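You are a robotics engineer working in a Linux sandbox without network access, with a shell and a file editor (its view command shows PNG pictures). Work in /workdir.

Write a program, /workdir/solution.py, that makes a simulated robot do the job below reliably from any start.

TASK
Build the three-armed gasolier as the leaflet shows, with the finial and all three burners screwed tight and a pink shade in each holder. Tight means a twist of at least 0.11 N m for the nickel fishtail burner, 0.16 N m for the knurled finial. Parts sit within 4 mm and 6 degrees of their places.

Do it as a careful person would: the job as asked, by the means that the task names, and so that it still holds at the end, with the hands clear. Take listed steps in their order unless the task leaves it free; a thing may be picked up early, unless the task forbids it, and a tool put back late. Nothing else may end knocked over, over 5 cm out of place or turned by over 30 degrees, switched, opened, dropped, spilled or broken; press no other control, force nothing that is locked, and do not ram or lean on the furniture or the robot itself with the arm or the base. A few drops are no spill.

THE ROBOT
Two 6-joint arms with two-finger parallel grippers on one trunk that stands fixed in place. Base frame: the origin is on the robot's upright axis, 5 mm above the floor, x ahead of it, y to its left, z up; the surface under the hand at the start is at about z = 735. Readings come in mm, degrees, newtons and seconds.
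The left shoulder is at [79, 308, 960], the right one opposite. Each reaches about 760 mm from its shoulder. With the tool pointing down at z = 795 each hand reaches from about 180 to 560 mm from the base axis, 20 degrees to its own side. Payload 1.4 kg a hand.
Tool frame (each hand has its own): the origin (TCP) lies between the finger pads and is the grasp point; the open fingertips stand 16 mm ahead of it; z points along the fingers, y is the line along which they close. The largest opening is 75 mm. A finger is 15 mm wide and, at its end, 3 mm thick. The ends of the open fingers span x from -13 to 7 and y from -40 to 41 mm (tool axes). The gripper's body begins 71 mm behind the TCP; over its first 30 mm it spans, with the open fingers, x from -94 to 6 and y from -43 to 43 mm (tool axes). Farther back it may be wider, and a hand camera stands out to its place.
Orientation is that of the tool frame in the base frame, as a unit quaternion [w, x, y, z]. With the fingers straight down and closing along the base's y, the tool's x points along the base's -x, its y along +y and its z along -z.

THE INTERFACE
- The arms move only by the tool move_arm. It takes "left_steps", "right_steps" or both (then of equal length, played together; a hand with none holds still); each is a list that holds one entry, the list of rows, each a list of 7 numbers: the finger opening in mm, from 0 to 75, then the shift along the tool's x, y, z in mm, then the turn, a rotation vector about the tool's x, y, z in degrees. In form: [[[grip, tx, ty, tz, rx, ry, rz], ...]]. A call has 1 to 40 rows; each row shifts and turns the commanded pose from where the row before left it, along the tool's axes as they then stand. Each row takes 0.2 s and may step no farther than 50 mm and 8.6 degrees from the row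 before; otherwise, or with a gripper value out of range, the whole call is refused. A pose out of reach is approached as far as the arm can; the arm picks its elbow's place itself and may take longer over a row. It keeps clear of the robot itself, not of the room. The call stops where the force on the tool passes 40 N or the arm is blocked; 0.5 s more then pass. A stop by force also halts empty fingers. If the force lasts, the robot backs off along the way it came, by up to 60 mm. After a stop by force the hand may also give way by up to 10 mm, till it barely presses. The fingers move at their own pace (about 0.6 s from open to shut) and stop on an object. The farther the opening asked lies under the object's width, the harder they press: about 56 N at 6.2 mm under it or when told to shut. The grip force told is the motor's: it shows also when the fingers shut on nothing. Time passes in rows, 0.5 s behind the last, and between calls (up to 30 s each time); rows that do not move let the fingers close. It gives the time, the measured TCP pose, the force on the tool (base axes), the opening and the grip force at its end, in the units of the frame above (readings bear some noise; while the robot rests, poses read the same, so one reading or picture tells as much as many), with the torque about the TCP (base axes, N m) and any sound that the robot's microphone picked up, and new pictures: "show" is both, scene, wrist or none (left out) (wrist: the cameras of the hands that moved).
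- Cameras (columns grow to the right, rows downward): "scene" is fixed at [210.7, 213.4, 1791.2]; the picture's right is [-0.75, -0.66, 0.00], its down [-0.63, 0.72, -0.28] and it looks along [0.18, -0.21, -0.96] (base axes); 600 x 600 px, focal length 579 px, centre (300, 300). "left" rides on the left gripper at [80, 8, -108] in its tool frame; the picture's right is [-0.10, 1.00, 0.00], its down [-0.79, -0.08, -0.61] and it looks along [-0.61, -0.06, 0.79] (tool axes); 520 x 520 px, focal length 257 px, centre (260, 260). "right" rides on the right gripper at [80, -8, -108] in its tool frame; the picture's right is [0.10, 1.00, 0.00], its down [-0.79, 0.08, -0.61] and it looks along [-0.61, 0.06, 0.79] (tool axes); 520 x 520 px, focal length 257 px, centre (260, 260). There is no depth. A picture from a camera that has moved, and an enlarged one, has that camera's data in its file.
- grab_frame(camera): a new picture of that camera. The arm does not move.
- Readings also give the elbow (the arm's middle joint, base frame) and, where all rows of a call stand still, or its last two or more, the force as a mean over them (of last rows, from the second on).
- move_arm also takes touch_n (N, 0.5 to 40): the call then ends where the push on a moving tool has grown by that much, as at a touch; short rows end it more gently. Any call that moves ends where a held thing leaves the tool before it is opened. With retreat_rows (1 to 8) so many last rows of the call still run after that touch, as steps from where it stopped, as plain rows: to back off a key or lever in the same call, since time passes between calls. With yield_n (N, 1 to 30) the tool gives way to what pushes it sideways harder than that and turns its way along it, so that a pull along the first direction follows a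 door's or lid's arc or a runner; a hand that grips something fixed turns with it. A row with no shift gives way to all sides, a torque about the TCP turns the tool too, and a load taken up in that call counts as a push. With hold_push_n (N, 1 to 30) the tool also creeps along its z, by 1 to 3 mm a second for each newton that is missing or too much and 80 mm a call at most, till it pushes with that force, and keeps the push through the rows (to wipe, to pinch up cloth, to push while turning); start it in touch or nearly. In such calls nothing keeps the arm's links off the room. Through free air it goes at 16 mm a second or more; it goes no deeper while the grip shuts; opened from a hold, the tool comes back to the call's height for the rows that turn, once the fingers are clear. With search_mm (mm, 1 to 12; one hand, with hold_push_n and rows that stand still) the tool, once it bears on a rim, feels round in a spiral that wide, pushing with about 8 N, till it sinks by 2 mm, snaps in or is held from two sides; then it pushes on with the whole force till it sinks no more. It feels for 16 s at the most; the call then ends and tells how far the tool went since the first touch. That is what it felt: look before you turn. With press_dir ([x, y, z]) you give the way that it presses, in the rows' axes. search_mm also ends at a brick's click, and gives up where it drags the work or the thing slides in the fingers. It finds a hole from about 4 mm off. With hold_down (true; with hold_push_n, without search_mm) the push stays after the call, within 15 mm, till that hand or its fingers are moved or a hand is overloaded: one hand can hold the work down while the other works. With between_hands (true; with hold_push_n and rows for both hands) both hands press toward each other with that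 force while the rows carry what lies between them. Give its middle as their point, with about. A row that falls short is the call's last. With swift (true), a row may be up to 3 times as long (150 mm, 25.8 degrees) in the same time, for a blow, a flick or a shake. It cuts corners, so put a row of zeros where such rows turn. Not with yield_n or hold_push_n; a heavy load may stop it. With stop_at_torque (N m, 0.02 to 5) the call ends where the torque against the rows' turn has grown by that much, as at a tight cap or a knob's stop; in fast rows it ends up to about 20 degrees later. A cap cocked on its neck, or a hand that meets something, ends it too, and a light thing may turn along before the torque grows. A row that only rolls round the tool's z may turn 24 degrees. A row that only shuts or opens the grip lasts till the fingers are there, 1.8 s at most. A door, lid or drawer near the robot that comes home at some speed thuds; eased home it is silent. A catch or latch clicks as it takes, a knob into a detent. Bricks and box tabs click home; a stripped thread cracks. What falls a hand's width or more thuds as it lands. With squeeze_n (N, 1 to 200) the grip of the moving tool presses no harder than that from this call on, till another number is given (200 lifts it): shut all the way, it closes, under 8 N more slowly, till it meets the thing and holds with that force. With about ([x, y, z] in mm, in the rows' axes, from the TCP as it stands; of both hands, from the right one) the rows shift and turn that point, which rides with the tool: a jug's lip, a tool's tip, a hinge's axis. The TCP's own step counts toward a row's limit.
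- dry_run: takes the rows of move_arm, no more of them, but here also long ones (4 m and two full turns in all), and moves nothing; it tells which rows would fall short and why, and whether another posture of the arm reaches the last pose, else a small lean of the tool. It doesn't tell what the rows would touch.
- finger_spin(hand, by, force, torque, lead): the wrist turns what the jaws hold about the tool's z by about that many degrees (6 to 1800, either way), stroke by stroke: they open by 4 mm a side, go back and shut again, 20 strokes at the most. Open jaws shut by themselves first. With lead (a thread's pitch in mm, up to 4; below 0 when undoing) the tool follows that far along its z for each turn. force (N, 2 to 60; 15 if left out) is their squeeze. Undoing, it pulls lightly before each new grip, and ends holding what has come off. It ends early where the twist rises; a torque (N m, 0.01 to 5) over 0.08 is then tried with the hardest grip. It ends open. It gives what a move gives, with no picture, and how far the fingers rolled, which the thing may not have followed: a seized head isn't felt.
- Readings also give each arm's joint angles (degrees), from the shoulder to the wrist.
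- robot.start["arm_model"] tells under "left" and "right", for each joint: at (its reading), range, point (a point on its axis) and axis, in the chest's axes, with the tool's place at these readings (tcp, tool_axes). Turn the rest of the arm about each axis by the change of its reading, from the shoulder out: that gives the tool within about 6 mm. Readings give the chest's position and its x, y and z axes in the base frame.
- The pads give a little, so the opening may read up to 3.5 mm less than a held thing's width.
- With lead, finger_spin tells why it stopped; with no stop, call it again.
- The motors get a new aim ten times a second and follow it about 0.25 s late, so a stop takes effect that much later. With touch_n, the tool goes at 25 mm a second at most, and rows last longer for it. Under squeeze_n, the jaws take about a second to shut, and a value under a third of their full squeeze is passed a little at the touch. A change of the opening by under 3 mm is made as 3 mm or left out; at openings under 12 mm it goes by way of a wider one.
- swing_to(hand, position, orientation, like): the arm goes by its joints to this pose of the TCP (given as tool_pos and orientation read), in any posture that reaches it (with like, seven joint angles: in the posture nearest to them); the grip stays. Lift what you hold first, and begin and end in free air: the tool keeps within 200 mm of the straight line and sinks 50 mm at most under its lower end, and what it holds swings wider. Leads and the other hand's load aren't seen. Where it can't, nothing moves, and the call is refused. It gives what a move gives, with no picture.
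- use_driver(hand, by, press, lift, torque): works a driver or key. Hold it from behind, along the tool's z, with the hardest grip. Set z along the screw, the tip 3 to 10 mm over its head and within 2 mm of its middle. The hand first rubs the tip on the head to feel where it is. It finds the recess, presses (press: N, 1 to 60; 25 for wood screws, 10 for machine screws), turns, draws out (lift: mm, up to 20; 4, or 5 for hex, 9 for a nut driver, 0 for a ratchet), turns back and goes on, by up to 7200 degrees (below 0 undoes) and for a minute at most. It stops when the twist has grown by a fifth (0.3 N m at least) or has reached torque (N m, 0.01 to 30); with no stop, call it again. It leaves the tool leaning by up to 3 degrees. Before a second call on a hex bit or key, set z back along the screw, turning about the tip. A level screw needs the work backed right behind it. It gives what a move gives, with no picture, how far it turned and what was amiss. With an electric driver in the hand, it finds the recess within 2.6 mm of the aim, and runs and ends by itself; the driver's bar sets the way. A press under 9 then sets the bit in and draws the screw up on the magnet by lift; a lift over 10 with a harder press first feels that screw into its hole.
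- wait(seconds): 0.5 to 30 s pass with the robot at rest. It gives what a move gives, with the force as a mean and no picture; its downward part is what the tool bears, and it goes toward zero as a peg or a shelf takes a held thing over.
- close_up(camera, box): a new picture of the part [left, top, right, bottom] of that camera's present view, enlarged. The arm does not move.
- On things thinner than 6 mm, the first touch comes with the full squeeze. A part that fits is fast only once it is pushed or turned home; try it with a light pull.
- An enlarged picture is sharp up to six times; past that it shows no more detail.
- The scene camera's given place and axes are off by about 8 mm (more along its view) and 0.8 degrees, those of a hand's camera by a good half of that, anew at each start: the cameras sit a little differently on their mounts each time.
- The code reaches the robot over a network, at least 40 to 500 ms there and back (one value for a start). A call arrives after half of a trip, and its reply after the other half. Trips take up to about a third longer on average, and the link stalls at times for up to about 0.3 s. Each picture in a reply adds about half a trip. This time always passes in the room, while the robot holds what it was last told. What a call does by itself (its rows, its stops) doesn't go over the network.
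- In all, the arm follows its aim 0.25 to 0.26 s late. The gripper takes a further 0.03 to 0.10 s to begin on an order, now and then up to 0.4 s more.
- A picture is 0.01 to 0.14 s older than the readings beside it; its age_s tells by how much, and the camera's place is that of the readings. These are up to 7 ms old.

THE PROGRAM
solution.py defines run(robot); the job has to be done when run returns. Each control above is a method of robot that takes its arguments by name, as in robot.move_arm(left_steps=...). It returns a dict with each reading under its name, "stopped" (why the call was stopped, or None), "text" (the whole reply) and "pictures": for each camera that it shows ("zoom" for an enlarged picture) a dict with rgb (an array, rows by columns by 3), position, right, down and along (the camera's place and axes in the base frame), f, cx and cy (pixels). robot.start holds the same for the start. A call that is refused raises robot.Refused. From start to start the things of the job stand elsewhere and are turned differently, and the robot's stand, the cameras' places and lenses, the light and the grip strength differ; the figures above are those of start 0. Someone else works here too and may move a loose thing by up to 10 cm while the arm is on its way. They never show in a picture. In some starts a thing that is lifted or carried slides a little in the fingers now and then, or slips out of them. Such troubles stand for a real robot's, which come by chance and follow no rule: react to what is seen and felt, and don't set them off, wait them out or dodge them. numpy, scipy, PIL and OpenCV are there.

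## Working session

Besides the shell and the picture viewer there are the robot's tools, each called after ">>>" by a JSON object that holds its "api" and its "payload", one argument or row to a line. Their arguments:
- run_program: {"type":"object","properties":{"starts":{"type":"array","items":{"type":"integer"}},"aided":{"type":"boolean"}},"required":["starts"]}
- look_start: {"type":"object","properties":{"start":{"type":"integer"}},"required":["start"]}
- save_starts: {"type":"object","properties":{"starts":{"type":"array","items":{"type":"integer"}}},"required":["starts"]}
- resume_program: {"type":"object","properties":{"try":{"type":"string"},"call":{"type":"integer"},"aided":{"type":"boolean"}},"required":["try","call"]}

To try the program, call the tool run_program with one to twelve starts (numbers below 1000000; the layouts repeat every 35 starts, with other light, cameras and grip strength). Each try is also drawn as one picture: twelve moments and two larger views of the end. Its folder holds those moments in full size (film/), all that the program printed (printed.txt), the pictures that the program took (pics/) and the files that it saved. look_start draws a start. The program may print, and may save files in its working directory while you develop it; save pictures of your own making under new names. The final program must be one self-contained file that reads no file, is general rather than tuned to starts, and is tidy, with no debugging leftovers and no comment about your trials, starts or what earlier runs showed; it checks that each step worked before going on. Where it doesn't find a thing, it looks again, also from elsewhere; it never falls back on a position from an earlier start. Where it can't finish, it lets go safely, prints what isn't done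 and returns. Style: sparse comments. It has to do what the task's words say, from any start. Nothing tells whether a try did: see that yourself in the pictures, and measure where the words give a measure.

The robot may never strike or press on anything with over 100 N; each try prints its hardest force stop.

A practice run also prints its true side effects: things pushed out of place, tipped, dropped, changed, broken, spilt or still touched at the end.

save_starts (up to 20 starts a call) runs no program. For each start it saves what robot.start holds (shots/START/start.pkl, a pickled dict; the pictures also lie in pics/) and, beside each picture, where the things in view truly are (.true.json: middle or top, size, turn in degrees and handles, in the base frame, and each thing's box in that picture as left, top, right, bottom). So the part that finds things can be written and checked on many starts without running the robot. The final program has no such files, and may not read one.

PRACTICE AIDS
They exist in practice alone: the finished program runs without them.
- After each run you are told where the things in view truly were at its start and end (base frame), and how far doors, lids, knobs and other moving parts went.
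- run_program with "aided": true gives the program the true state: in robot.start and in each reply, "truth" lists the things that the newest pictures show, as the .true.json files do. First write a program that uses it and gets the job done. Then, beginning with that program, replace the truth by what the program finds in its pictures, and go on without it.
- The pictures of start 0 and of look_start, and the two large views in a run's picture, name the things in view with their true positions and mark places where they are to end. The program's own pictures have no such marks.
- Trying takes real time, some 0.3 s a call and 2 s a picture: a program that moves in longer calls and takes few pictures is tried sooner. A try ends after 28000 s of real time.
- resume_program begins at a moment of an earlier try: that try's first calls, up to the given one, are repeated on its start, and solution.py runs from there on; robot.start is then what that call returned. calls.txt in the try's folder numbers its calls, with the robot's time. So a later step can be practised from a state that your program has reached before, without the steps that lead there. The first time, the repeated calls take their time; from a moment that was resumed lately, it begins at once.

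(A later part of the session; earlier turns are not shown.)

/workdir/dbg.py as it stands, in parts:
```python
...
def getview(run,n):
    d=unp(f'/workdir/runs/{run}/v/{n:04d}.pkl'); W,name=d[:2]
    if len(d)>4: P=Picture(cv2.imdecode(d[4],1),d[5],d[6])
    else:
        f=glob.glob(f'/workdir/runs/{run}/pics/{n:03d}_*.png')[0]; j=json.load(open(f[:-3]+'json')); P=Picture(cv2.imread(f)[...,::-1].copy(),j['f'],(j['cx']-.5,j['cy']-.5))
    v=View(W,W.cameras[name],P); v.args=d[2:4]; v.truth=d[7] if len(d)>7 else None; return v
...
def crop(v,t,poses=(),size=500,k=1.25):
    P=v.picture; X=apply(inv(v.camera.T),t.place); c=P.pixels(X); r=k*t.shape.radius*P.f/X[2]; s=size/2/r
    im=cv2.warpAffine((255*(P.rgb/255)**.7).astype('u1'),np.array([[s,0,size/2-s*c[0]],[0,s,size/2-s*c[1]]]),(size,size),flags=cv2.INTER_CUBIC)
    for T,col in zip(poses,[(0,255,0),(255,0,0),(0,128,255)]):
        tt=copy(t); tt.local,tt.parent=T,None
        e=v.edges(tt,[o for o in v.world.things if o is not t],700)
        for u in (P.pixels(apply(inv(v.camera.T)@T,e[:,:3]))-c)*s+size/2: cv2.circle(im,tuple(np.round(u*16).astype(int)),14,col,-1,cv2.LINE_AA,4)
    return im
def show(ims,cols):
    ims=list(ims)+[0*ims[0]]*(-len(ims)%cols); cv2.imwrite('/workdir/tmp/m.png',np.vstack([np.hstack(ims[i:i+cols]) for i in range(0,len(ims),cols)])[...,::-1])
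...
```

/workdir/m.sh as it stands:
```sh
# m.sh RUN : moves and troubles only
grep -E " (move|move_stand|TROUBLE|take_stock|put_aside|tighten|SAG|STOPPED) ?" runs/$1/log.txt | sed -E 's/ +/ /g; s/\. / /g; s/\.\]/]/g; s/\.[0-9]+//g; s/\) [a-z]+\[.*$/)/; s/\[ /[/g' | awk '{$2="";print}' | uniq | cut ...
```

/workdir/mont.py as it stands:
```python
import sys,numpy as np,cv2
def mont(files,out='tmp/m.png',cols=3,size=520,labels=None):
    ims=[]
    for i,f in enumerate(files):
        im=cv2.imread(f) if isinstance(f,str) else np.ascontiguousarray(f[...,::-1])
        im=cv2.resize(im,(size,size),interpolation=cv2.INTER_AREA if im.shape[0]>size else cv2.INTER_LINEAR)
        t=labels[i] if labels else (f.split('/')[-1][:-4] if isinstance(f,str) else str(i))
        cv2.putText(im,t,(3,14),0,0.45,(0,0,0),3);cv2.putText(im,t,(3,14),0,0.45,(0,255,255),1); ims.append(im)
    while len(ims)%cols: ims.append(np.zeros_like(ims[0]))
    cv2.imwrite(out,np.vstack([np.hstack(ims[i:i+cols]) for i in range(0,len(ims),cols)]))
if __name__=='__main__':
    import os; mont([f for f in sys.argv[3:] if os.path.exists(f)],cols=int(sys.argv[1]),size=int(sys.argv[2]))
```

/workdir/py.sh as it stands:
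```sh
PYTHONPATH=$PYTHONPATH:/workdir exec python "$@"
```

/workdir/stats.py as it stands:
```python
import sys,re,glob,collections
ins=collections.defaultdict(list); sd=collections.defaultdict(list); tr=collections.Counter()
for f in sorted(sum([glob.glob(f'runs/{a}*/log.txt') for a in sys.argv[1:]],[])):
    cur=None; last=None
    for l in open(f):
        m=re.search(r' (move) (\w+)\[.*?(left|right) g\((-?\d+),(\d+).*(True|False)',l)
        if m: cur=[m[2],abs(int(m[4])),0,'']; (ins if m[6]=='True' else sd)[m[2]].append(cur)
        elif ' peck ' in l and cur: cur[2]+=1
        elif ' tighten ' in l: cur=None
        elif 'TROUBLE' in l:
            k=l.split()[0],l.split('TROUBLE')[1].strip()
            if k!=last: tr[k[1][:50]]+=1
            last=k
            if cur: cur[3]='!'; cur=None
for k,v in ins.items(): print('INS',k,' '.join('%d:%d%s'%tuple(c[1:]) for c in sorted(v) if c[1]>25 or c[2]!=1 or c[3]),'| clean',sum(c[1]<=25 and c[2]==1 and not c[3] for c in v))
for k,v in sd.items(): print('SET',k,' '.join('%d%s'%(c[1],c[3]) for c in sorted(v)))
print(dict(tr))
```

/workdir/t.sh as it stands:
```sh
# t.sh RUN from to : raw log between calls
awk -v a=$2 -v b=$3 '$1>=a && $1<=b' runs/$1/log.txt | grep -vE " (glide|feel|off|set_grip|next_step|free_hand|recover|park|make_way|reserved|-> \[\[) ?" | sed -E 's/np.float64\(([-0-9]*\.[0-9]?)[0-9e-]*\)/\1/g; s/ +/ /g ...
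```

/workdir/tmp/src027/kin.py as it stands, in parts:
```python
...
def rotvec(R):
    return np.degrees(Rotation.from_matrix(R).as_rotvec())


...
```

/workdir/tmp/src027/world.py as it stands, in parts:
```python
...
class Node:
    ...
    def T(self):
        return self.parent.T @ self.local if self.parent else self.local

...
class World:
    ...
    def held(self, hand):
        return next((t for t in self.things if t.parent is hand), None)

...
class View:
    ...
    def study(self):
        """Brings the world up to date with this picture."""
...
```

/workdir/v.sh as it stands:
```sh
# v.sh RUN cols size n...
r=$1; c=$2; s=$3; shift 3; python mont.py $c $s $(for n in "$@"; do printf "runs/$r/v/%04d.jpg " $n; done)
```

```bash
cd /workdir && sh t.sh 027_start190 546 637 170
```

```text
546  scene x6.3 0.4s sta hol bur bur sha cov hol fin arm
546  SEATED burner [0.2 0.1 0.7] True <290 75 864 y-80 t0>
546  -> True
546  -> (right g(0,20,0.0) [396 -77.4 848.6]/0 True 4.90)
546  move burner[ 281 -242 763] (right g(0,20,0.0) [396 -77.4 848.6]/0 True 4.90) burner[396 -77 849]
546  pick burner[ 281 -242 763] right g(0,20,0.0) (0.57 [ 280.7 -242.2 775.5]/0 39.70 [0 0 1])
546  take right burner[ 281 -242 763] g(0,20,0.0) (0.57 [ 280.7 -242.2 775.5]/0 39.70 [0 0 1])
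546  reach_for right burner[ 281 -242 763] [ 280.7 -242.2 775.5]/0 39.70 [0 0 1]
546  face left [384.8 26.5 851.9] 424.31 <function Rig.park.<locals>.cost at 0x7f92bbd0b880> 170
546  travel left [329.8 345.7 942.5]/57 75
547  travel right [ 280.7 -242.2 815.5]/0 39.70
548  check_on right burner[ 281 -242 763]
549  right x1.0 0.7s hol bur bur sha sha sha cov fin arm
550  right x2.8 0.1s bur
550  -> True
553  right x2.3 0.1s bur
555  right x2.3 0.1s bur
557  right x2.3 0.1s bur
558  rise right way=[0 0 1]
560  right x2.3 0.1s bur sha
560  insert right burner[ 279 -243 800] burner[396 -77 849]
560  carry right burner[ 279 -243 800] [396 -77.4 848.5]/0 34.85 burner[396 -77 849]
560  travel right [392.9 -73.9 915.8]/3
561  -> (1.16 [392.9 -73.9 881 ]/3 39.70 [0 0 1])
561  check_on right arm[392 -37 831] burner[395 -80 904]
562  right x1.4 0.6s sta bur cov hol(4) arm fin hol
563  right x2.5 0.4s sta bur cov hol fin
564  left x4.7 0.4s sta hol bur cov hol arm fin arm
564  -> True
566  right x2.5 0.2s sta bur cov hol
567  left x5.7 0.3s sta bur cov hol fin arm
567  miss [1.6 4.9 0.5] [0.9 1.1 0.8 0.7 0.8 1.7]
567  settle right [394.8 -75.7 893.3]/0
573  peck [ 0.3 -3.3 0.1] [-4.1, -2.3, 4.4]
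574  home [0.2 6.1 0.3] [0.9, 1.1, 0.8]
574  -> 39.70
574  let_go right burner[397 -78 873] 39.70 arm[393 -38 830]
575  rise right
576  verify burner[397 -78 848]
577  right x3.3 0.4s sta bur(4) cov hol
578  left x6.1 0.5s sta bur- cov hol fin arm
578  SEATED burner [1.6 6.2 2.9] True <387 -68 862 y-8 t54>
578  -> False
578  tighten burner[396 -78 848]
578  reach_for right burner[394 -80 872] [395.7 -78.5 885.5]/0 31.70
578  travel right [395.7 -78.5 925.5]/0 31.70
579  check_on right burner[394 -80 872]
580  right x1.0 0.7s sta bur(2) sha sha cov hol arm fin hol
581  right x2.8 0.3s sta bur hol
582  left x6.1 0.4s bur- cov hol fin
582  -> True
585  right x2.4 0.2s sta bur cov hol
587  right x2.3 0.3s sta bur cov hol
589  right x2.3 0.3s sta bur cov hol
589  run_down right burner[396 -78 848] g(0,20,0.0)
589  regrip right burner[396 -78 848] g(0,20,0.0) 20
590  right x2.7 0.3s sta bur cov hol fin
590  stroke [1.2 6.6 3.5] True <387 -68 862 y-8 t54>
590  roll right burner[396 -78 848] [395.9 -77.8 887.2]/0 0.38 0.30
593  TROUBLE the burner was not gripped
594  rise right
595  tighten burner[396 -78 848]
595  reach_for right burner[394 -78 873] [395.9 -77.8 886.2]/0 31.70
595  travel right [395.9 -77.8 926.2]/0 31.70
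596  check_on right burner[394 -78 873]
597  right x1.0 0.6s sta(2) bur(3) sha sha cov(2) hol(2) arm(2) fin(2) hol(3)
598  right x2.7 0.5s sta bur(2) cov hol(2)
599  left x6.1 0.3s bur- cov hol fin
599  -> True
602  right x2.3 0.3s sta bur cov hol
604  right x2.3 0.2s sta bur hol
606  right x2.3 0.3s sta bur cov hol
606  run_down right burner[396 -77 849] g(0,20,0.0)
606  regrip right burner[396 -77 849] g(0,20,0.0) 20
607  right x2.5 0.4s sta bur cov hol fin
607  stroke [2.4 5.2 4.9] True <388 -65 862 y3 t56>
607  roll right burner[396 -77 849] [395.5 -76.8 886.8]/1 -0.61 0.30
610  TROUBLE the burner was not gripped
611  rise right
612  verify burner[396 -77 849]
613  right x2.9 0.5s sta bur sha cov hol fin
614  left x6.1 0.4s sta bur- cov hol fin arm
614  face right [393.7 -73.5 872.3] 220
614  travel right [356.4 -51.9 942.6]/14 75
616  right x2.7 0.4s sta cov hol fin
617  left x6.1 0.5s sta bur- cov hol fin arm
617  face left [393.8 -73.5 872.3] 220
617  TROUBLE no place to look from
617  SEATED burner [2.2 4.6 4.8] True <388 -66 862 y-10 t55>
617  -> False
617  tighten burner[395 -77 849]
617  reach_for right burner[394 -73 872] [395.4 -76.4 885.4]/1 31.70
617  travel right [395.4 -76.4 925.4]/1 31.70
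618  check_on right burner[394 -73 872]
619  right x1.0 0.6s sta bur(2) sha cov hol arm fin hol gone:burner
620  right x2.8 0.3s sta bur(3) cov hol
621  left x6.1 0.3s bur- cov hol fin
621  -> True
624  right x2.3 0.3s sta bur cov hol
626  right x2.3 0.3s sta bur cov hol
626  run_down right burner[395 -77 849] g(0,20,0.0)
626  regrip right burner[395 -77 849] g(0,20,0.0) 20
627  right x2.5 0.4s sta bur cov hol fin
627  stroke [3 0.7 3 ] True <388 -66 862 y-10 t55>
627  roll right burner[395 -77 849] [395.7 -76.2 882.4]/1 0.21 0.30
630  TROUBLE the burner was not gripped
631  rise right
632  verify burner[395 -77 849]
633  right x2.9 0.5s sta bur sha cov hol fin
634  left x6.1 0.4s sta bur- cov hol fin arm
634  face right [392.1 -74.6 868 ] 220
634  travel right [347.9 -48.7 942.7]/7 75
636  right x2.5 0.3s sta bur- cov hol fin
637  left x6.1 0.5s sta cov hol fin arm
637  face left [392.1 -74.6 868 ] 220
637  TROUBLE no place to look from
637  SEATED burner [3.2 0.4 2.8] True <387 -66 862 y-14 t55>
637  lose burner[392 -75 868]
637  -> False
637  take_stock
```

```bash
cd /workdir && sh v.sh 027_start190 4 400 560 563 566 567 577 578 590 616 && cat src/parts.py | head -80 && cat dbg.py
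```

```text
# ---- The parts and the gripper, in mm. Each part has its origin at the middle of its underside.

SOCKET_OUT, SOCKET_FLOOR, SOCKET_TOP, ROD_TOP = 20.0, 67.1, 91.1, 133.6
STUD_OUT, STUD_FLOOR, STUD_TOP, BLOCK_TOP = 84.65, 42.2, 55.1, 38.7
HOLDER_FLOOR, COVER_TOP, BOARD_TOP, BOARDS_APART = 3.05, 14.9, 9.0, 571.0
SOCKETS = [pose(rot([0, 0, a])) @ pose(None, (SOCKET_OUT, 0, SOCKET_FLOOR)) for a in (0, 120, 240)]
COUNT = {'stand': 1, 'arm': 3, 'cover': 1, 'finial': 1, 'holder': 3, 'burner': 3, 'shade': 3}


def stand_solids():
    solids = [Lathe([0, 0, 62.2, 0, 62, 4.7, 51.1, 12.3, 30, 15, 30.1, 17.8, 16, 22, 11, 25, 15, 30.6, 16.8, 37.5,
                     15.2, 44.6, 10.5, 50.9, 23.5, 59, 31.8, 60.9, 31.9, 67, 12.3, 67, 12.5, 91, 2.75, 91.1,
                     2.7, 132.2, 1.7, ROD_TOP, 0, ROD_TOP], spacing=1.5)]
    depth = SOCKET_TOP - SOCKET_FLOOR
    for T in SOCKETS:
        solids += [Hull(slab((9.5, 9.5, 0), (9.5, 9.5, depth), T=T), 1.5),
                   Hull(slab((6.3, 6.3, depth), (5.2, 5.2, depth - 1.4), T=T), 1.5, hollow=True),
                   Hull(slab((5.2, 5.2, 0), (5.2, 5.2, depth - 1.4), T=T), 1.5, hollow=True)]
    return solids


def board_solids():
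    return [Hull(slab((145, 135, 0), (145, 135, BOARD_TOP - 0.4)), 8),
            Hull(slab((140.2, 130.2, 1), (140.2, 130.2, BOARD_TOP)), 8)]


RACK_SOCKETS = Shape([Hull(slab((12.1, 12.1, 8), (12.1, 12.1, 27.2), T=pose(None, (x, 50, 0))), 2.5)
                      for x in (-95, -25, 45)])
SHAPES = {
    'stand': Shape(stand_solids()),
    'nipple': Shape([Hull(slab((18, 5, 4), (18, 5, 15), T=pose(None, (64, 0, 0))), np.inf)]),
    'arm': Shape([
        Lathe([0, 29.5, 5.2, 30, 9, 35.9, 10.75, 38, 11.05, STUD_FLOOR, 3.85, 42.5, 3.9, 52.6, 2.95, STUD_TOP,
               0, STUD_TOP], STUD_OUT),
        Hull(slab((7.27, 7.27, 24), (7.27, 7.27, BLOCK_TOP))),
        Hull(slab((4.2, 4.2, 0), (4.97, 4.97, 0.7), (4.97, 4.97, 25))),
        Tube([7, 31.4, 28, 31.55, 33.1, 30.05, 37.1, 26.55, 46.6, 12.55, 50.5, 9.3, 55.6, 7.75, 72.8, 7.9,
              78.8, 9.6, 83.3, 14.25, 84.8, 19.85, 84.8, 30], 4.35)]),
    'cover': Shape([Lathe([3.2, 0, 28.9, 0, 29, 8.15, 22.6, 12.3, 10.4, 14.3, 3.15, COVER_TOP])]),
    'finial': Shape([Lathe([0, 10, 3.1, 10, 3.2, 1.15, 4.3, 0, 8.95, 0, 12, 3, 12, 13.05, 5.85, 16.05, 7.95, 21,
                            5.85, 27.2, 1.45, 34, 0, 34], spacing=1.0)]),
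    'holder': Shape([Lathe([5.15, 0, 22, 0, 24.25, 2.6, 25.55, 15.15, 22.8, 15.25, 21.65, 13.4, 21.7, HOLDER_FLOOR,
                            4.15, HOLDER_FLOOR])]),
    'burner': Shape([Lathe([0, 10, 4.15, 10, 4.25, 1.15, 5.3, 0, 8.55, 0, 9.2, 11.8, 9.9, 16.3, 9.85, 24.8, 9.65, 27,
                            4.5, 29.2, 4.05, 35.2, 2.65, 37.05, 0, 37.05], spacing=1.0)]),
    'shade': Shape([Lathe([18.6, 0, 19.8, 0, 20.95, 0.9, 21.1, 14.4, 24.95, 20.4, 28.45, 31.9, 28.5, 44.4, 26.15, 55.5,
                           26.4, 63.8, 29.05, 68.2, 26.45, 68.2, 24.2, 62.4, 23.55, 54.7, 25.7, 43, 25.7, 32,
                           22.5, 20.5, 18.6, 13.9])]),
    'board': Shape(board_solids()),
    'rack': Shape(board_solids() + RACK_SOCKETS.solids),
    'leaflet': Shape([Hull([(x + d, y, z) for x, z in ((0, 0), (148, 265)) for y in (-210, 210) for d in (0, 3)], 8),
                      Hull([(x, y, z) for x, z in ((3, 0), (193, 0), (120, 205)) for y in (-170, 170)], np.inf)]),
}

# Sections of a finger: z, then its span in x, then its span in y from the gripping face.
FINGER_SECTIONS = [(15.5, -5.5, 5.8, 0.05, 2.9), (-9.6, -28, 6.2, 0.6, 7), (-26, -48, 6.9, 1.2, 12.7),
                   (-41, -69, 7.4, 1, 18.8), (-46, -94, 7.4, 1, 20.7), (-60, -94, 7.4, 1, 24)]


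def finger_shape(side):
    rings = [[(x, side * y, s[0]) for x in s[1:3] for y in s[3:]] for s in FINGER_SECTIONS]
    return Shape([Hull(a + b, 1.0 if i < 3 else 6.0) for i, (a, b) in enumerate(zip(rings, rings[1:]))])


def camera_mount(hand):
    s = SIDE[hand]
    return pose(rot([0, 0, 5.7 * s]) @ rot([0, -37.6, 0]) @ rot([0, 0, 90]), (80, 8 * s, -108))


def palm_shape(hand):
    y = 8 * SIDE[hand]
    return Shape([Hull(slab((51, 44, -56), (51, 44, -77), T=pose(None, (-44, 0, 0))), 6),
                  Lathe([0, -197, 30, -197, 30, -75, 0, -75], -44, 6),
                  Hull(slab((11, 14, -75), (11, 14, -104), T=pose(None, (-84, 0, 0))), 6),
                  Hull(slab((11, 11, -21), (11, 11, 1), T=camera_mount(hand)), 6),
                  Hull([(x, y * (x > 0) + a, b - 117) for x in (-16, 80) for a in (-4, 4) for b in (-4, 4)], 6)])


import os,sys,pickle,time,json,glob; os.environ['OPENBLAS_NUM_THREADS']='1'
sys.path.insert(0,'/workdir')
import build; build.load(globals()); np.set_printoptions(precision=2,suppress=True,linewidth=200); cv2.setNumThreads(0)
from mont import mont
def _ShapeOf(k): return SHAPES[k]
class U(pickle.Unpickler):
    def find_class(s,m,n): return globals()[n] if m.startswith('<') else super().find_class(m,n)
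def unp(f): return U(open(f,'rb')).load()
def getview(run,n):
    d=unp(f'/workdir/runs/{run}/v/{n:04d}.pkl'); W,name=d[:2]
    if len(d)>4: P=Picture(cv2.imdecode(d[4],1),d[5],d[6])
    else:
        f=glob.glob(f'/workdir/runs/{run}/pics/{n:03d}_*.png')[0]; j=json.load(open(f[:-3]+'json')); P=Picture(cv2.imread(f)[...,::-1].copy(),j['f'],(j['cx']-.5,j['cy']-.5))
    v=View(W,W.cameras[name],P); v.args=d[2:4]; v.truth=d[7] if len(d)>7 else None; return v
def draw(view):
    im=(255*(view.picture.rgb/255)**.7).astype('u1'); W=view.world
    for t in W.things:
        e=view.edges(t,[o for o in W.things if o is not t],500)
        for u in view.picture.pixels(apply(inv(view.camera.T)@t.T,e[:,:3])): cv2.circle(im,tuple(np.round(u*16).astype(int)),10,(0,255,0) if t.seen==W.looks else (255,0,0) if t.missed==W.looks else (0,255,255),-1,cv2.LINE_AA,4)
    return im
COL=np.array([(0,0,0),(150,80,0),(255,255,0),(0,255,0),(255,128,0),(0,255,255),(0,0,255),(255,0,255),(60,60,120),(200,200,200)],'f4')
def masks(view,depth):
    L=view.picture.at(NET_SCALE*depth); return cv2.resize((L.cells[:10].transpose(1,2,0)@COL).astype('u1'),view.picture.rgb.shape[:2])
def spy(cls,*names):
    for n in names:
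        def g(*a,_f=getattr(cls,n),_n=n,**k):
            r=_f(*a,**k); b=lambda x:getattr(x,'kind',None) or ('e%.2f s%.2f %s %.0f'%(x.edges,x.share,x.T[:3,3].round(1),np.degrees(np.arccos(min(1,x.T[2,2])))) if isinstance(x,Fit) else tuple(map(b,x)) if isinstance(x,tuple) else x)
            print('  ',_n,b(a[1]),'->',b(r)); return r
        setattr(cls,n,g)
def crop(v,t,poses=(),size=500,k=1.25):
    P=v.picture; X=apply(inv(v.camera.T),t.place); c=P.pixels(X); r=k*t.shape.radius*P.f/X[2]; s=size/2/r
    im=cv2.warpAffine((255*(P.rgb/255)**.7).astype('u1'),np.array([[s,0,size/2-s*c[0]],[0,s,size/2-s*c[1]]]),(size,size),flags=cv2.INTER_CUBIC)
    for T,col in zip(poses,[(0,255,0),(255,0,0),(0,128,255)]):
        tt=copy(t); tt.local,tt.parent=T,None
        e=v.edges(tt,[o for o in v.world.things if o is not t],700)
        for u in (P.pixels(apply(inv(v.camera.T)@T,e[:,:3]))-c)*s+size/2: cv2.circle(im,tuple(np.round(u*16).astype(int)),14,col,-1,cv2.LINE_AA,4)
    return im
def show(ims,cols):
    ims=list(ims)+[0*ims[0]]*(-len(ims)%cols); cv2.imwrite('/workdir/tmp/m.png',np.vstack([np.hstack(ims[i:i+cols]) for i in range(0,len(ims),cols)])[...,::-1])
def state(run,n=10**6):
    ns=sorted(int(os.path.basename(f)[1:-4]) for f in glob.glob(f'/workdir/runs/{run}/s[0-9]*.pkl')); n=max(k for k in ns if k<=n)
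    return unp(f'/workdir/runs/{run}/s{n}.pkl')[0]
def topview(W,extra=(),k=.7):
    im=np.full((int(900*k),int(1400*k),3),255,'u1'); px=lambda X:np.round(np.c_[800-X[:,1],850-X[:,0]]*k).astype('i4')
    for sh,T,col in [(s,W.room,(200,200,200)) for s in FURNITURE]+[(t.shape,t.T,(190,200,230) if t.kind in BOARDS else tuple(map(int,.8*COL[CLASSES.index(t.kind.replace('nipple','stand'))]))) for t in W.things]+[(RACK_SOCKETS,W.one('rack').T,(120,80,0))]:
        for so in sh.solids: cv2.fillConvexPoly(im,cv2.convexHull(px(apply(T,Shape([so]).corners))),col)
    cv2.polylines(im,[cv2.convexHull(px(PLATE.corners))],True,(0,0,0))
    for h,T in [(h,h.T) for h in W.hands.values()]+list(extra):
        c,r=h.gripper(h.width); b,rb=h.balls(h.solve(T)[0])
        for u,q in zip(px(np.vstack([apply(T,c),b])),np.r_[r,rb]): cv2.circle(im,tuple(u),int(q*k),(90,90,90))
    return im
```

View /workdir/tmp/m.png

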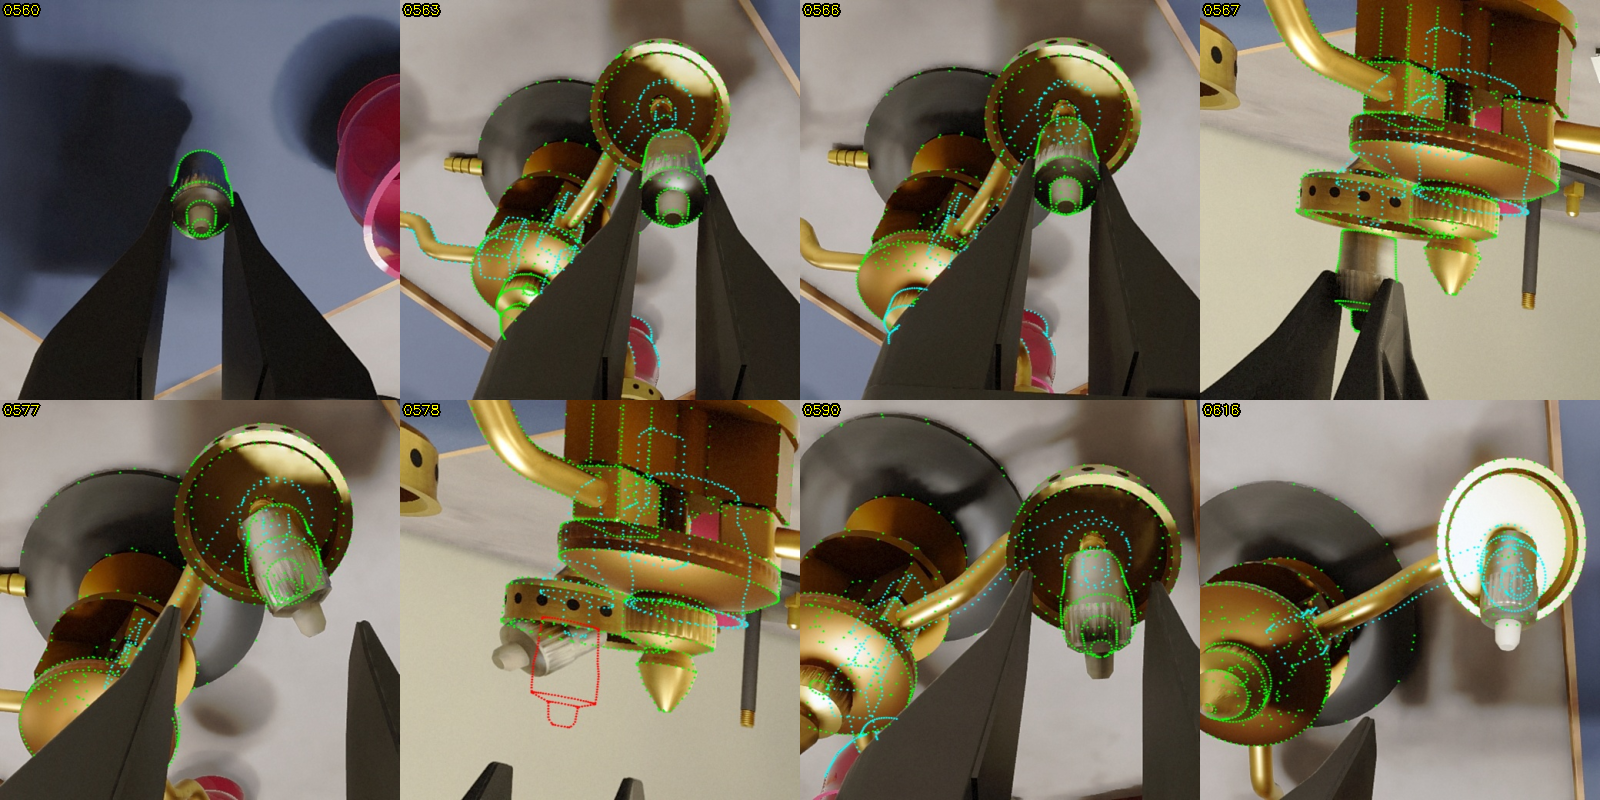

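```bash
cd /workdir && cat > tmp/a.py <<'E'
from dbg import *
ims=[]
for n in (560,563,564,566,567):
    v=getview('027_start190',n); W=v.world; t=W.held(W.hands['right'])
    T0=t.T.copy(); v.study()
    ims.append(crop(v,t,[t.T],400,1.8)); ims.append(crop(v,t,[],400,1.8))
    print(n,t.local[:3,3],rotvec(t.local[:3,:3]),t.T[:3,2],t.place,[(x['name'],x.get('middle'),x.get('tilt')) for x in (v.truth or []) if 'burner' in x['name']] )
show(ims[0::2]+ims[1::2],5)
print(v.truth[:2] if v.truth else None)
E
sh py.sh tmp/a.py; awk '$1>=560 && $1<=575' runs/027_start190/log.txt | cut -c1-200; cat src/dev.py
```

```text
560 [ 2.92 -0.06 32.65] [-59.55 167.1   -1.95] [-0.04 -0.04  1.  ] [ 279.01 -243.13  799.67] [('nickel fishtail burner', None, 90), ('nickel fishtail burner', None, 0), ('nickel fishtail burner', None, 0)]
563 [ 3.21 -0.18 32.29] [-60.16 168.76  -0.34] [-0.03  0.02  1.  ] [394.77 -79.71 904.16] [('nickel fishtail burner', None, 90), ('nickel fishtail burner', None, 3), ('nickel fishtail burner', None, 0)]
564 [ 3.18 -0.1  32.39] [-60.19 168.84  -0.54] [-0.03  0.02  1.  ] [394.75 -79.73 903.91] [('nickel fishtail burner', None, 90), ('nickel fishtail burner', None, 3), ('nickel fishtail burner', None, 0)]
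566 [ 3.46 -0.14 32.29] [  60.44 -169.46   -0.07] [-0.01  0.    1.  ] [396.8  -76.47 881.48] [('nickel fishtail burner', None, 90), ('nickel fishtail burner', None, 1), ('nickel fishtail burner', None, 0)]
567 [ 3.37 -0.07 32.42] [  60.44 -169.46    0.26] [-0.01  0.01  1.  ] [396.69 -76.45 881.28] [('nickel fishtail burner', None, 90), ('nickel fishtail burner', None, 1), ('nickel fishtail burner', None, 0)]
[{'name': 'gasolier stand', 'centre': [394.0, 39.0, 800.0], 'size': [124.0, 144.0, 134.0], 'yaw': -51.0, 'tilt': 0, 'foot_top_z': [733.0, 867.0]}, {'name': 'scroll arm', 'centre': [396.0, -32.0, 828.0], 'size': [103.0, 22.0, 55.0], 'yaw': -81.0, 'tilt': 1, 'foot_top_z': [800.0, 856.0]}]
 560  1419      . right x2.3 0.1s bur sha
 560  1419    insert right burner[ 279. -243.  800.] burner[396. -77. 849.]
 560  1419      carry right burner[ 279. -243.  800.] [396.  -77.4 848.5]/0 34.85 burner[396. -77. 849.]
 560  1419        make_way right [392.9 -73.9 881. ]/3
 560  1419          park left [392.9 -73.9 881. ]/3
 560  1419        travel right [392.9 -73.9 915.8]/3
 561  1424        feel right burner[395. -80. 904.]
 561  1424        -> (1.16 [392.9 -73.9 881. ]/3 39.70 [0. 0. 1.])
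 561  1424      check_on right arm[392. -37. 831.] burner[395. -80. 904.]
 562  1424        . right x1.4 0.6s sta bur cov hol(4) arm fin hol
 563  1424        . right x2.5 0.4s sta bur cov hol fin
 564  1424        . left x4.7 0.4s sta hol bur cov hol arm fin arm
 564  1424        -> True
 564  1424      glide right [394.7 -75.5 896.1]/1 rows=6 weight=0.00
 565  1431      feel right burner[396. -76. 882.]
 566  1431      . right x2.5 0.2s sta bur cov hol
 567  1431      . left x5.7 0.3s sta bur cov hol fin arm
 567  1431      miss [1.6 4.9 0.5] [0.9 1.1 0.8 0.7 0.8 1.7]
 567  1431      settle right [394.8 -75.7 893.3]/0
 567  1431        glide right [394.8 -75.7 893.3]/0 rows=12
 568  1436        off [-1.6 -0.1 -1.4] [-1.1 -1.2 -1.3 -1.   0.7 -1.8] [ 1.5 -0.4 -0.1  0.1  0.5  0.4] [-0.3 -2.  -1.7 -0.6 -0.3 -0.3]
 568  1436        glide right [394.8 -75.7 893.3]/0 rows=12
 569  1440        off [-1.   0.7  0.3] [-1.1  0.2  0.6 -1.8  1.5  0.1] [ 0.9  0.4  0.1 -0.1  0.5  0.4] [-0.4 -1.8 -1.5 -1.2  0.3 -0.1]
 569  1440        glide right [394.8 -75.7 893.3]/0 rows=12
 570  1443        off [-0.5  1.1 -0.1] [-1.1  0.2 -0.3  0.9  1.5  1.1] [ 1.5  0.1 -0.1  0.1 -0.3  0.4] [-0.2 -1.7 -1.6 -0.8  0.7  0.3]
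 570  1443        glide right [394.8 -75.7 893.3]/0 rows=12
 571  1447        off [-0.3  0.7 -0.4] [-1.1 -0.3 -0.4  0.9 -0.2 -0.1] [ 1.3 -0.4 -0.1  0.1 -0.5 -0.4] [-0.1 -1.9 -1.8 -0.5  0.5  0.2]
 571  1447      glide right [394.8 -75.7 888.3]/0 0.55 False 1.20 1
 572  1449      glide right [394.8 -75.7 888.3]/0 0.75 False 10 12 -5.50
 573  1453      peck [ 0.3 -3.3  0.1] [-4.1, -2.3, 4.4]
 573  1453      glide right [394.8 -75.6 883.3]/0 0.60 False 2.50 8 0.00
 574  1456      home [0.2 6.1 0.3] [0.9, 1.1, 0.8]
 574  1456      -> 39.70
 574  1456    let_go right burner[397. -78. 873.] 39.70 arm[393. -38. 830.]
 574  1456      set_grip right 39.70
 575  1457    rise right
 575  1457      glide right [394.9 -76.  926.6]/1 0.50 speed=4 rows=1 weight=0.00


# ---- development only
import time, pickle, os, sys, traceback, functools
np.set_printoptions(precision=1, suppress=True, linewidth=220)
cv2.setNumThreads(0)
_D = dict(n=0, f=None, rig=None, depth=0, truth=[], views=[], clock=0.0, rec=[])


def log(*a):
    if _D['f'] is None: _D['f'] = open('log.txt', 'w')
    print('%4d %5.0f %s' % (_D['n'], _D['clock'], '  ' * _D['depth']), *a, file=_D['f'], flush=True)


def brief(x):
    if isinstance(x, Hand): return x.name
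    if isinstance(x, Node): return '%s%s' % (getattr(x, 'kind', ''), x.place.round())
    if isinstance(x, np.ndarray) and x.shape == (4, 4): return '%s/%.0f' % (x[:3, 3], np.degrees(np.arccos(min(1, abs(x[2, 2])))))
    if isinstance(x, Grasp): return 'g(%d,%.0f,%.1f)' % (x.angle, x.width, x.cost)
    if isinstance(x, (list, tuple)): return '(' + ' '.join(map(brief, x)) + ')'
    if isinstance(x, float): return '%.2f' % x
    return str(x)


def traced(f):
    @functools.wraps(f)
    def g(*a, **k):
        log(f.__name__, *map(brief, a[1:3] if f.__name__ in ('next_step',) else () if f.__name__ == 'stand_site' else a[1:]), *['%s=%s' % (n, brief(v)) for n, v in k.items()]); _D['depth'] += 1
        try:
            r = f(*a, **k)
            if r is not None: log('->', brief(r))
            return r
        except Trouble as e:
            log('TROUBLE', e); raise
        finally: _D['depth'] -= 1
    return g


class Spy:
    def __init__(self, robot): self.r, self.start, self.Refused = robot, robot.start, robot.Refused
    def __getattr__(self, name):
        def f(**k):
            _D['n'] += 1; r = getattr(self.r, name)(**k); _D['clock'] = r.get('clock', _D['clock']); _D['truth'] = r.get('truth', _D['truth'])
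            if name == 'finger_spin': log(k, ' | '.join(l for l in r['text'].split('\n') if not l.startswith(('right', 'left', 'chest'))), r[k['hand'] + '_width'])
            elif r['stopped']: log('STOPPED', r['stopped'])
            for l in r['text'].split('\n') if name in ('move_arm', 'swing_to') else ():
                if l and not l.startswith(('right', 'left', 'chest', 'clock')) and not r['stopped']:
                    key = ''.join(c for c in l if not c.isdigit()); _D[key] = _D.get(key, 0) + 1
                    if _D[key] < 12: log('TEXT', l)
            return r
        return f


def overlay(view):
    im = (255 * (view.picture.rgb / 255) ** .7).astype('u1'); W = view.world; eye = view.camera.place
    for t in W.things:
        X = apply(inv(view.camera.T), t.place)
        if t.kind in FIXTURES or not view.picture.shows(X) and t.kind != 'stand': continue
        e = view.edges(t, [], 250)
        for u in view.picture.pixels(apply(inv(view.camera.T) @ t.T, e[:, :3])):
            cv2.circle(im, tuple(np.round(u * 16).astype(int)), 12, (0, 255, 0) if t.seen == W.looks else (255, 0, 0) if t.missed == W.looks else (0, 255, 255), -1, cv2.LINE_AA, 4)
    return im


_study = View.study
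def _study2(self, *a, **k):
    W = self.world; name = next(n for n, c in W.cameras.items() if c is self.camera); before = {t: t.place for t in W.things}; t0 = time.process_time()
    os.makedirs('v', exist_ok=True); pickle.dump((W, name, a, k, cv2.imencode('.jpg', self.picture.rgb, [cv2.IMWRITE_JPEG_QUALITY, 97, cv2.IMWRITE_JPEG_SAMPLING_FACTOR, 0x111111])[1], self.picture.f, self.picture.centre, _D['truth']), open('v/%04d.pkl' % _D['n'], 'wb'))
    _study(self, *a, **k); t0 = time.process_time() - t0
    cv2.imwrite('v/%04d.jpg' % _D['n'], overlay(self)[..., ::-1])
    mark = lambda t: t.kind[:3] + ('-' if t.missed == W.looks else '+new' if t not in before else '(%.0f)' % np.linalg.norm(t.place - before[t]) if np.linalg.norm(t.place - before[t]) > 1.5 else '')
    log('.', name, 'x%.1f' % (self.picture.f / (579 if name == 'scene' else 257)), '%.1fs' % t0, *[mark(t) for t in W.things if W.looks in (t.seen, t.missed)], *['gone:' + t.kind for t in before if t not in W.things])
View.study = _study2


class _Tr(dict):
    def __repr__(s): return '<%.0f %.0f %.0f y%.0f t%.0f>' % (*s['centre'], s['yaw'], s['tilt'])


def truth_of(kind, near):
    c = [t for t in _D['truth'] if t['name'].endswith(kind) and np.linalg.norm(t['centre'] - near) < 60]
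    return _Tr(min(c, key=lambda t: np.linalg.norm(t['centre'] - near))) if c else None


def report(W):
    for t in W.things:
        if t.kind in COUNT:
            u = truth_of(t.kind, t.place)
            log('   ', t.kind, t.place, 'tilt %.0f b %.1f s %.1f' % (np.degrees(np.arccos(min(1, t.T[2, 2]))), t.belief, t.best_scale), u and (t.place - u['centre'], u['tilt']))


def save(rig, name):
    r, rig.robot = rig.robot, None
    L = rig.__dict__.pop('lenses', None); rig.lenses = {k: Picture(np.zeros((p.size, 1, 3), 'u1'), p.f, p.centre) for k, p in L.items()}
    pickle.dump((rig, _D['n']), open(name, 'wb')); rig.robot = r


def setup(robot, cls):
    sys.modules.setdefault(__name__, type(sys)('m')).__dict__.update({k: v for k, v in globals().items() if isinstance(v, type)})
    for c in cls.__mro__[:-1]:
        for n, f in list(vars(c).items()):
            if callable(f) and n not in ('__init__', 'reading', 'call', 'play', 'look', 'inspect', 'scan', 'offset', 'tool_for', 'others', 'ghosts', 'reserved', 'seat_for', 'plan', 'in_the_way', 'tries', 'advance', 'room_for', 'mount', 'work_on', 'build'): setattr(c, n, traced(f))
    for n in ('next_step', 'stand_site'): globals()[n] = traced(globals()[n])
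    return Spy(robot)


Shape.__reduce__ = lambda self: (_ShapeOf, (next(k for k, v in SHAPES.items() if v is self),))
class _ShapeOf:
    def __new__(cls, k): return SHAPES[k]


def resume(robot, name):
    robot = setup(robot, Job)
    class U(pickle.Unpickler):
        def find_class(s, m, n): return globals()[n] if m.startswith('<') else super().find_class(m, n)
    g, _D['n'] = U(open('/workdir/runs/' + name, 'rb')).load(); g.robot = robot
    return g
```

View /workdir/tmp/m.png

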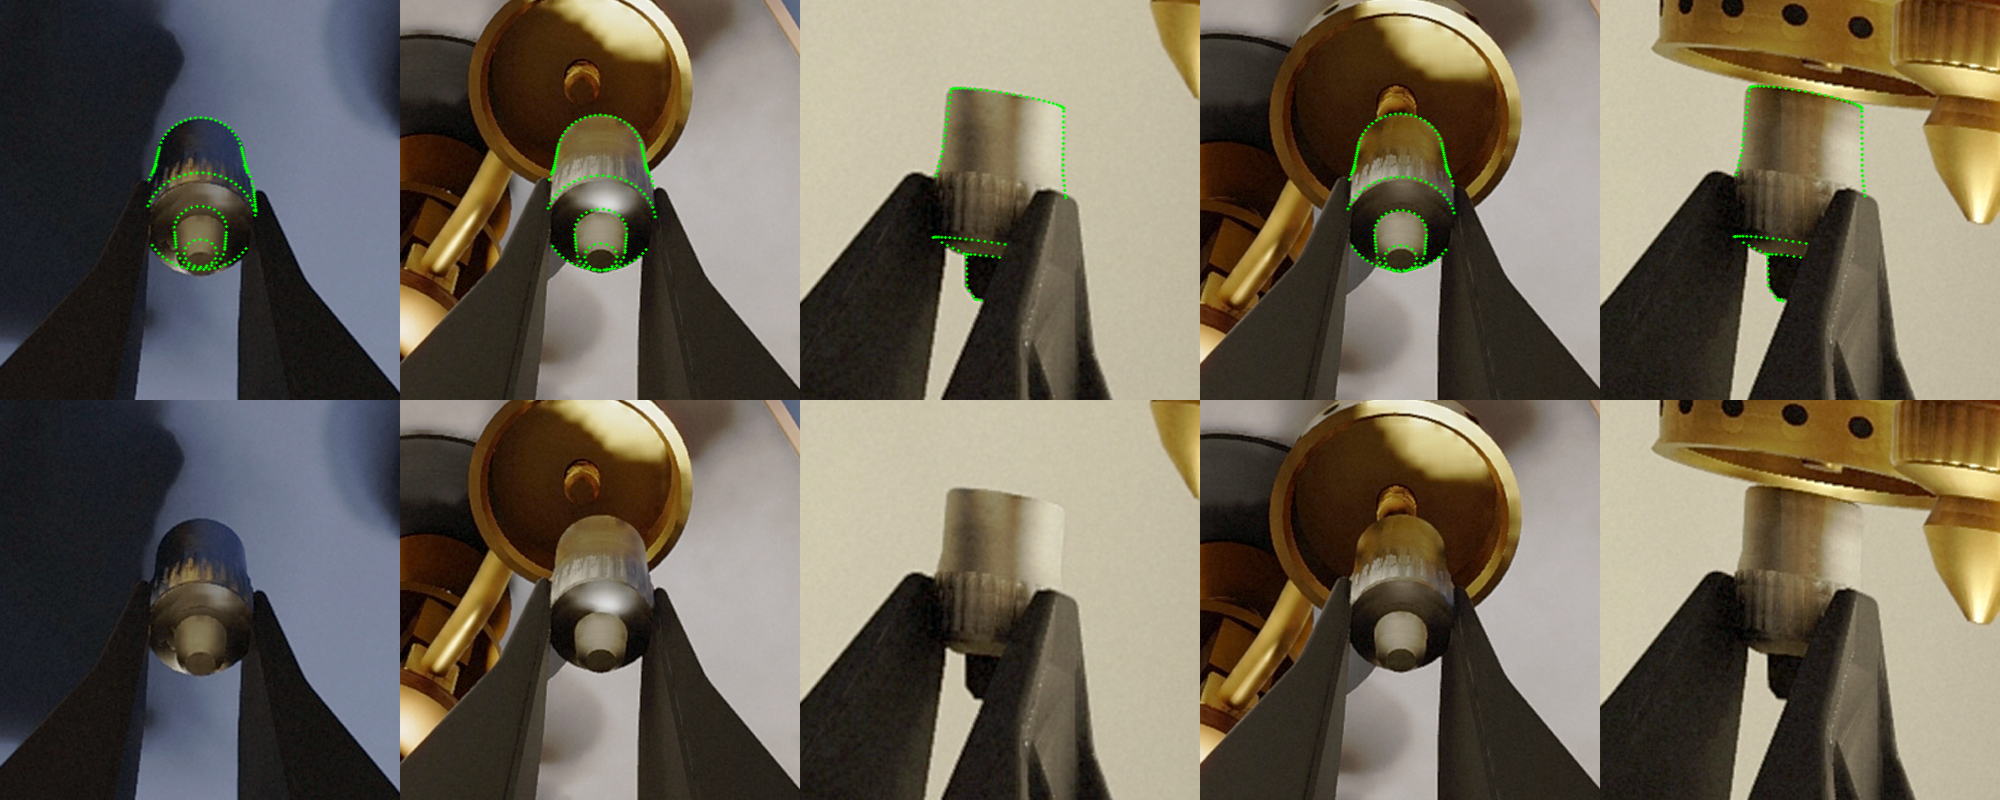

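```bash
cd /workdir && sh m.sh 027_start200 | tail -42 | head -24; python stats.py 025 027 | tail -40; grep -h -A0 " home " runs/027*/log.txt | head -0
```

```text
2  take_stock
41  put_aside left cover[460 596 788]
54  move finial[369 180 755] (left g(60,24,0) [329 461 753]/0 False 14) None
81  move_stand [409 270 743]/0
101  move arm[391 485 779] (left g(0,14,0) [394 282 812 ]/0 True 4)
135  move arm[268 513 775] (left g(-10,14,0) [403 249 812 ]/0 True 4)
169  move arm[359 610 775] (left g(0,22,5) [428 273 812 ]/0 True 9)
205  move cover[361 -5 760] (left g(0,58,0) [408 269 850]/0 True 4)
242  move finial[330 456 770] (left g(0,24,0) [408 269 865]/0 True 4)
279  tighten finial[409 269 865]
351  STOPPED stopped in row 20 (left hand): the held thing left the tool; the commanded pose is now 
352  TROUBLE stopped in row 20 (left hand): the held thing left the tool; the commanded pose is now 
378  move holder[559 94 751] (left g(-10,51,0) [336 346 853 ]/1 True 4)
415  move holder[588 -60 756] (right g(40,51,0) [377 169 853]/1 True 5)
442  SAG right [3 -9 -1 -0 0 -1]
454  move holder[323 -315 752] (left g(50,51,0) [511 294 853]/1 True 7)
489  move burner[511 -24 762] (left g(-40,20,0) [336 346 856]/1 True 7)
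519  tighten burner[337 347 856]
585  move burner[408 -89 772] (left g(0,20,0) [376 169 856]/1 True 5)
621  tighten burner[377 169 856]
705  move burner[609 -125 752] (right g(-50,20,0) [358 -3 752]/0 False 14)
731  move burner[363 -8 768] (left g(0,20,0) [510 296 855]/1 True 5)
736  TROUBLE the burner has moved
736  move burner[366 -3 772] (left g(-30,20,0) [510 295 855]/1 True 6)
INS arm 10:0! 20:0! 20:0! 20:0! 20:3 30:0! 30:0! 30:1 40:0! 50:1 60:1 | clean 44
INS cover 0:0! 20:0! 30:1 40:0! 40:0! 40:1 45:0! 45:0! | clean 14
INS finial 30:0! 30:0! 40:0! 40:1 50:0! 50:0! 50:1 50:1 50:1 50:1 60:0! 60:1 60:1 60:1 60:1 70:1 70:1 70:1 70:1 70:3 70:9! | clean 2
INS holder 10:0! 10:0! 30:1 30:1 30:1 30:1 30:1 30:1 30:1 30:1 40:1 40:1 40:1 40:1 40:1 40:1 40:1 40:1 50:0! 50:1 50:1 50:1 50:1 | clean 28
INS burner 0:0! 0:0! 0:0! 0:0! 10:0! 20:0! 30:0! 30:0! 30:1 30:1 30:1! 40:0! 40:1 40:1 40:1 40:1 40:1 50:0! 50:0! 50:0! 50:0! 50:0! 50:1 50:1 60:0! 60:1 60:1 60:1 60:1 70:0! 70:1 70:1 70:1 70:1 70:1 70:1 70:1 70:1 70:1 70:1 70:1 70:1 70:1 70:1 70:1 70:1 70:3 | clean 13
INS shade 30:0! 30:1 30:1 40:1 40:1 40:1 40:1 40:1 50:1 50:1 50:1 50:1 50:1 60:1 60:1 60:1 70:1 | clean 21
SET shade 0 0 0 0 0 0 0 0 0 50 90 90 90 100 100 120! 120! 135
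SET arm 0 0 0 20 30! 40! 50 50 100
SET burner 0 0 0! 0! 0! 0! 20! 30! 40! 50 50 50! 60! 70 70 70! 80 80 90 90 90 100 110! 110! 110! 110! 110! 110! 110! 110! 110! 110! 110! 110! 110! 110! 120
SET finial 60 90 90 90 100 100 110 110 110 120!
SET holder 0 0 0 0 0 0 10! 20
SET cover 10
{'the arm was not gripped': 2, 'the arm is not where it was': 1, 'no room to leave the arm': 1, 'the finial has moved': 12, 'the finial does not go on': 1, 'the finial is not where it was': 1, 'stopped in row 20 (left hand): the held thing left': 2, 'the left arm fell short': 2, 'the burner has moved': 16, 'the burner is not where it was': 5, 'stopped in row 6 (left hand): the held thing left ': 2, 'stopped in row 18 (left hand): the held thing left': 2, 'out of reach': 2, 'stopped in row 15 (left hand): the held thing left': 2, 'no room to leave the burner': 1, 'no room to grip the holder': 1, 'no room to grip the burner': 2, 'the shade has moved': 3, 'no clear way for the left hand': 4, 'stopped in row 29 (left hand): the held thing left': 2, 'the arm has moved': 3, 'the cover is not where it was': 4, 'no room to grip the cover': 2, 'the holder was not gripped': 1, 'the holder has moved': 2, 'the right arm fell short': 1, 'stopped in row 13 (left hand): the held thing left': 1, 'stopped in row 12 (right hand): the held thing lef': 1, 'stopped in row 18 (right hand): the held thing lef': 2, 'no room to grip the shade': 1, 'stopped in row 22 (left hand): the held thing left': 1, 'the burner was not gripped': 3, 'no place to look from': 9, 'stopped in row 12 (left hand): the held thing left': 1}
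```

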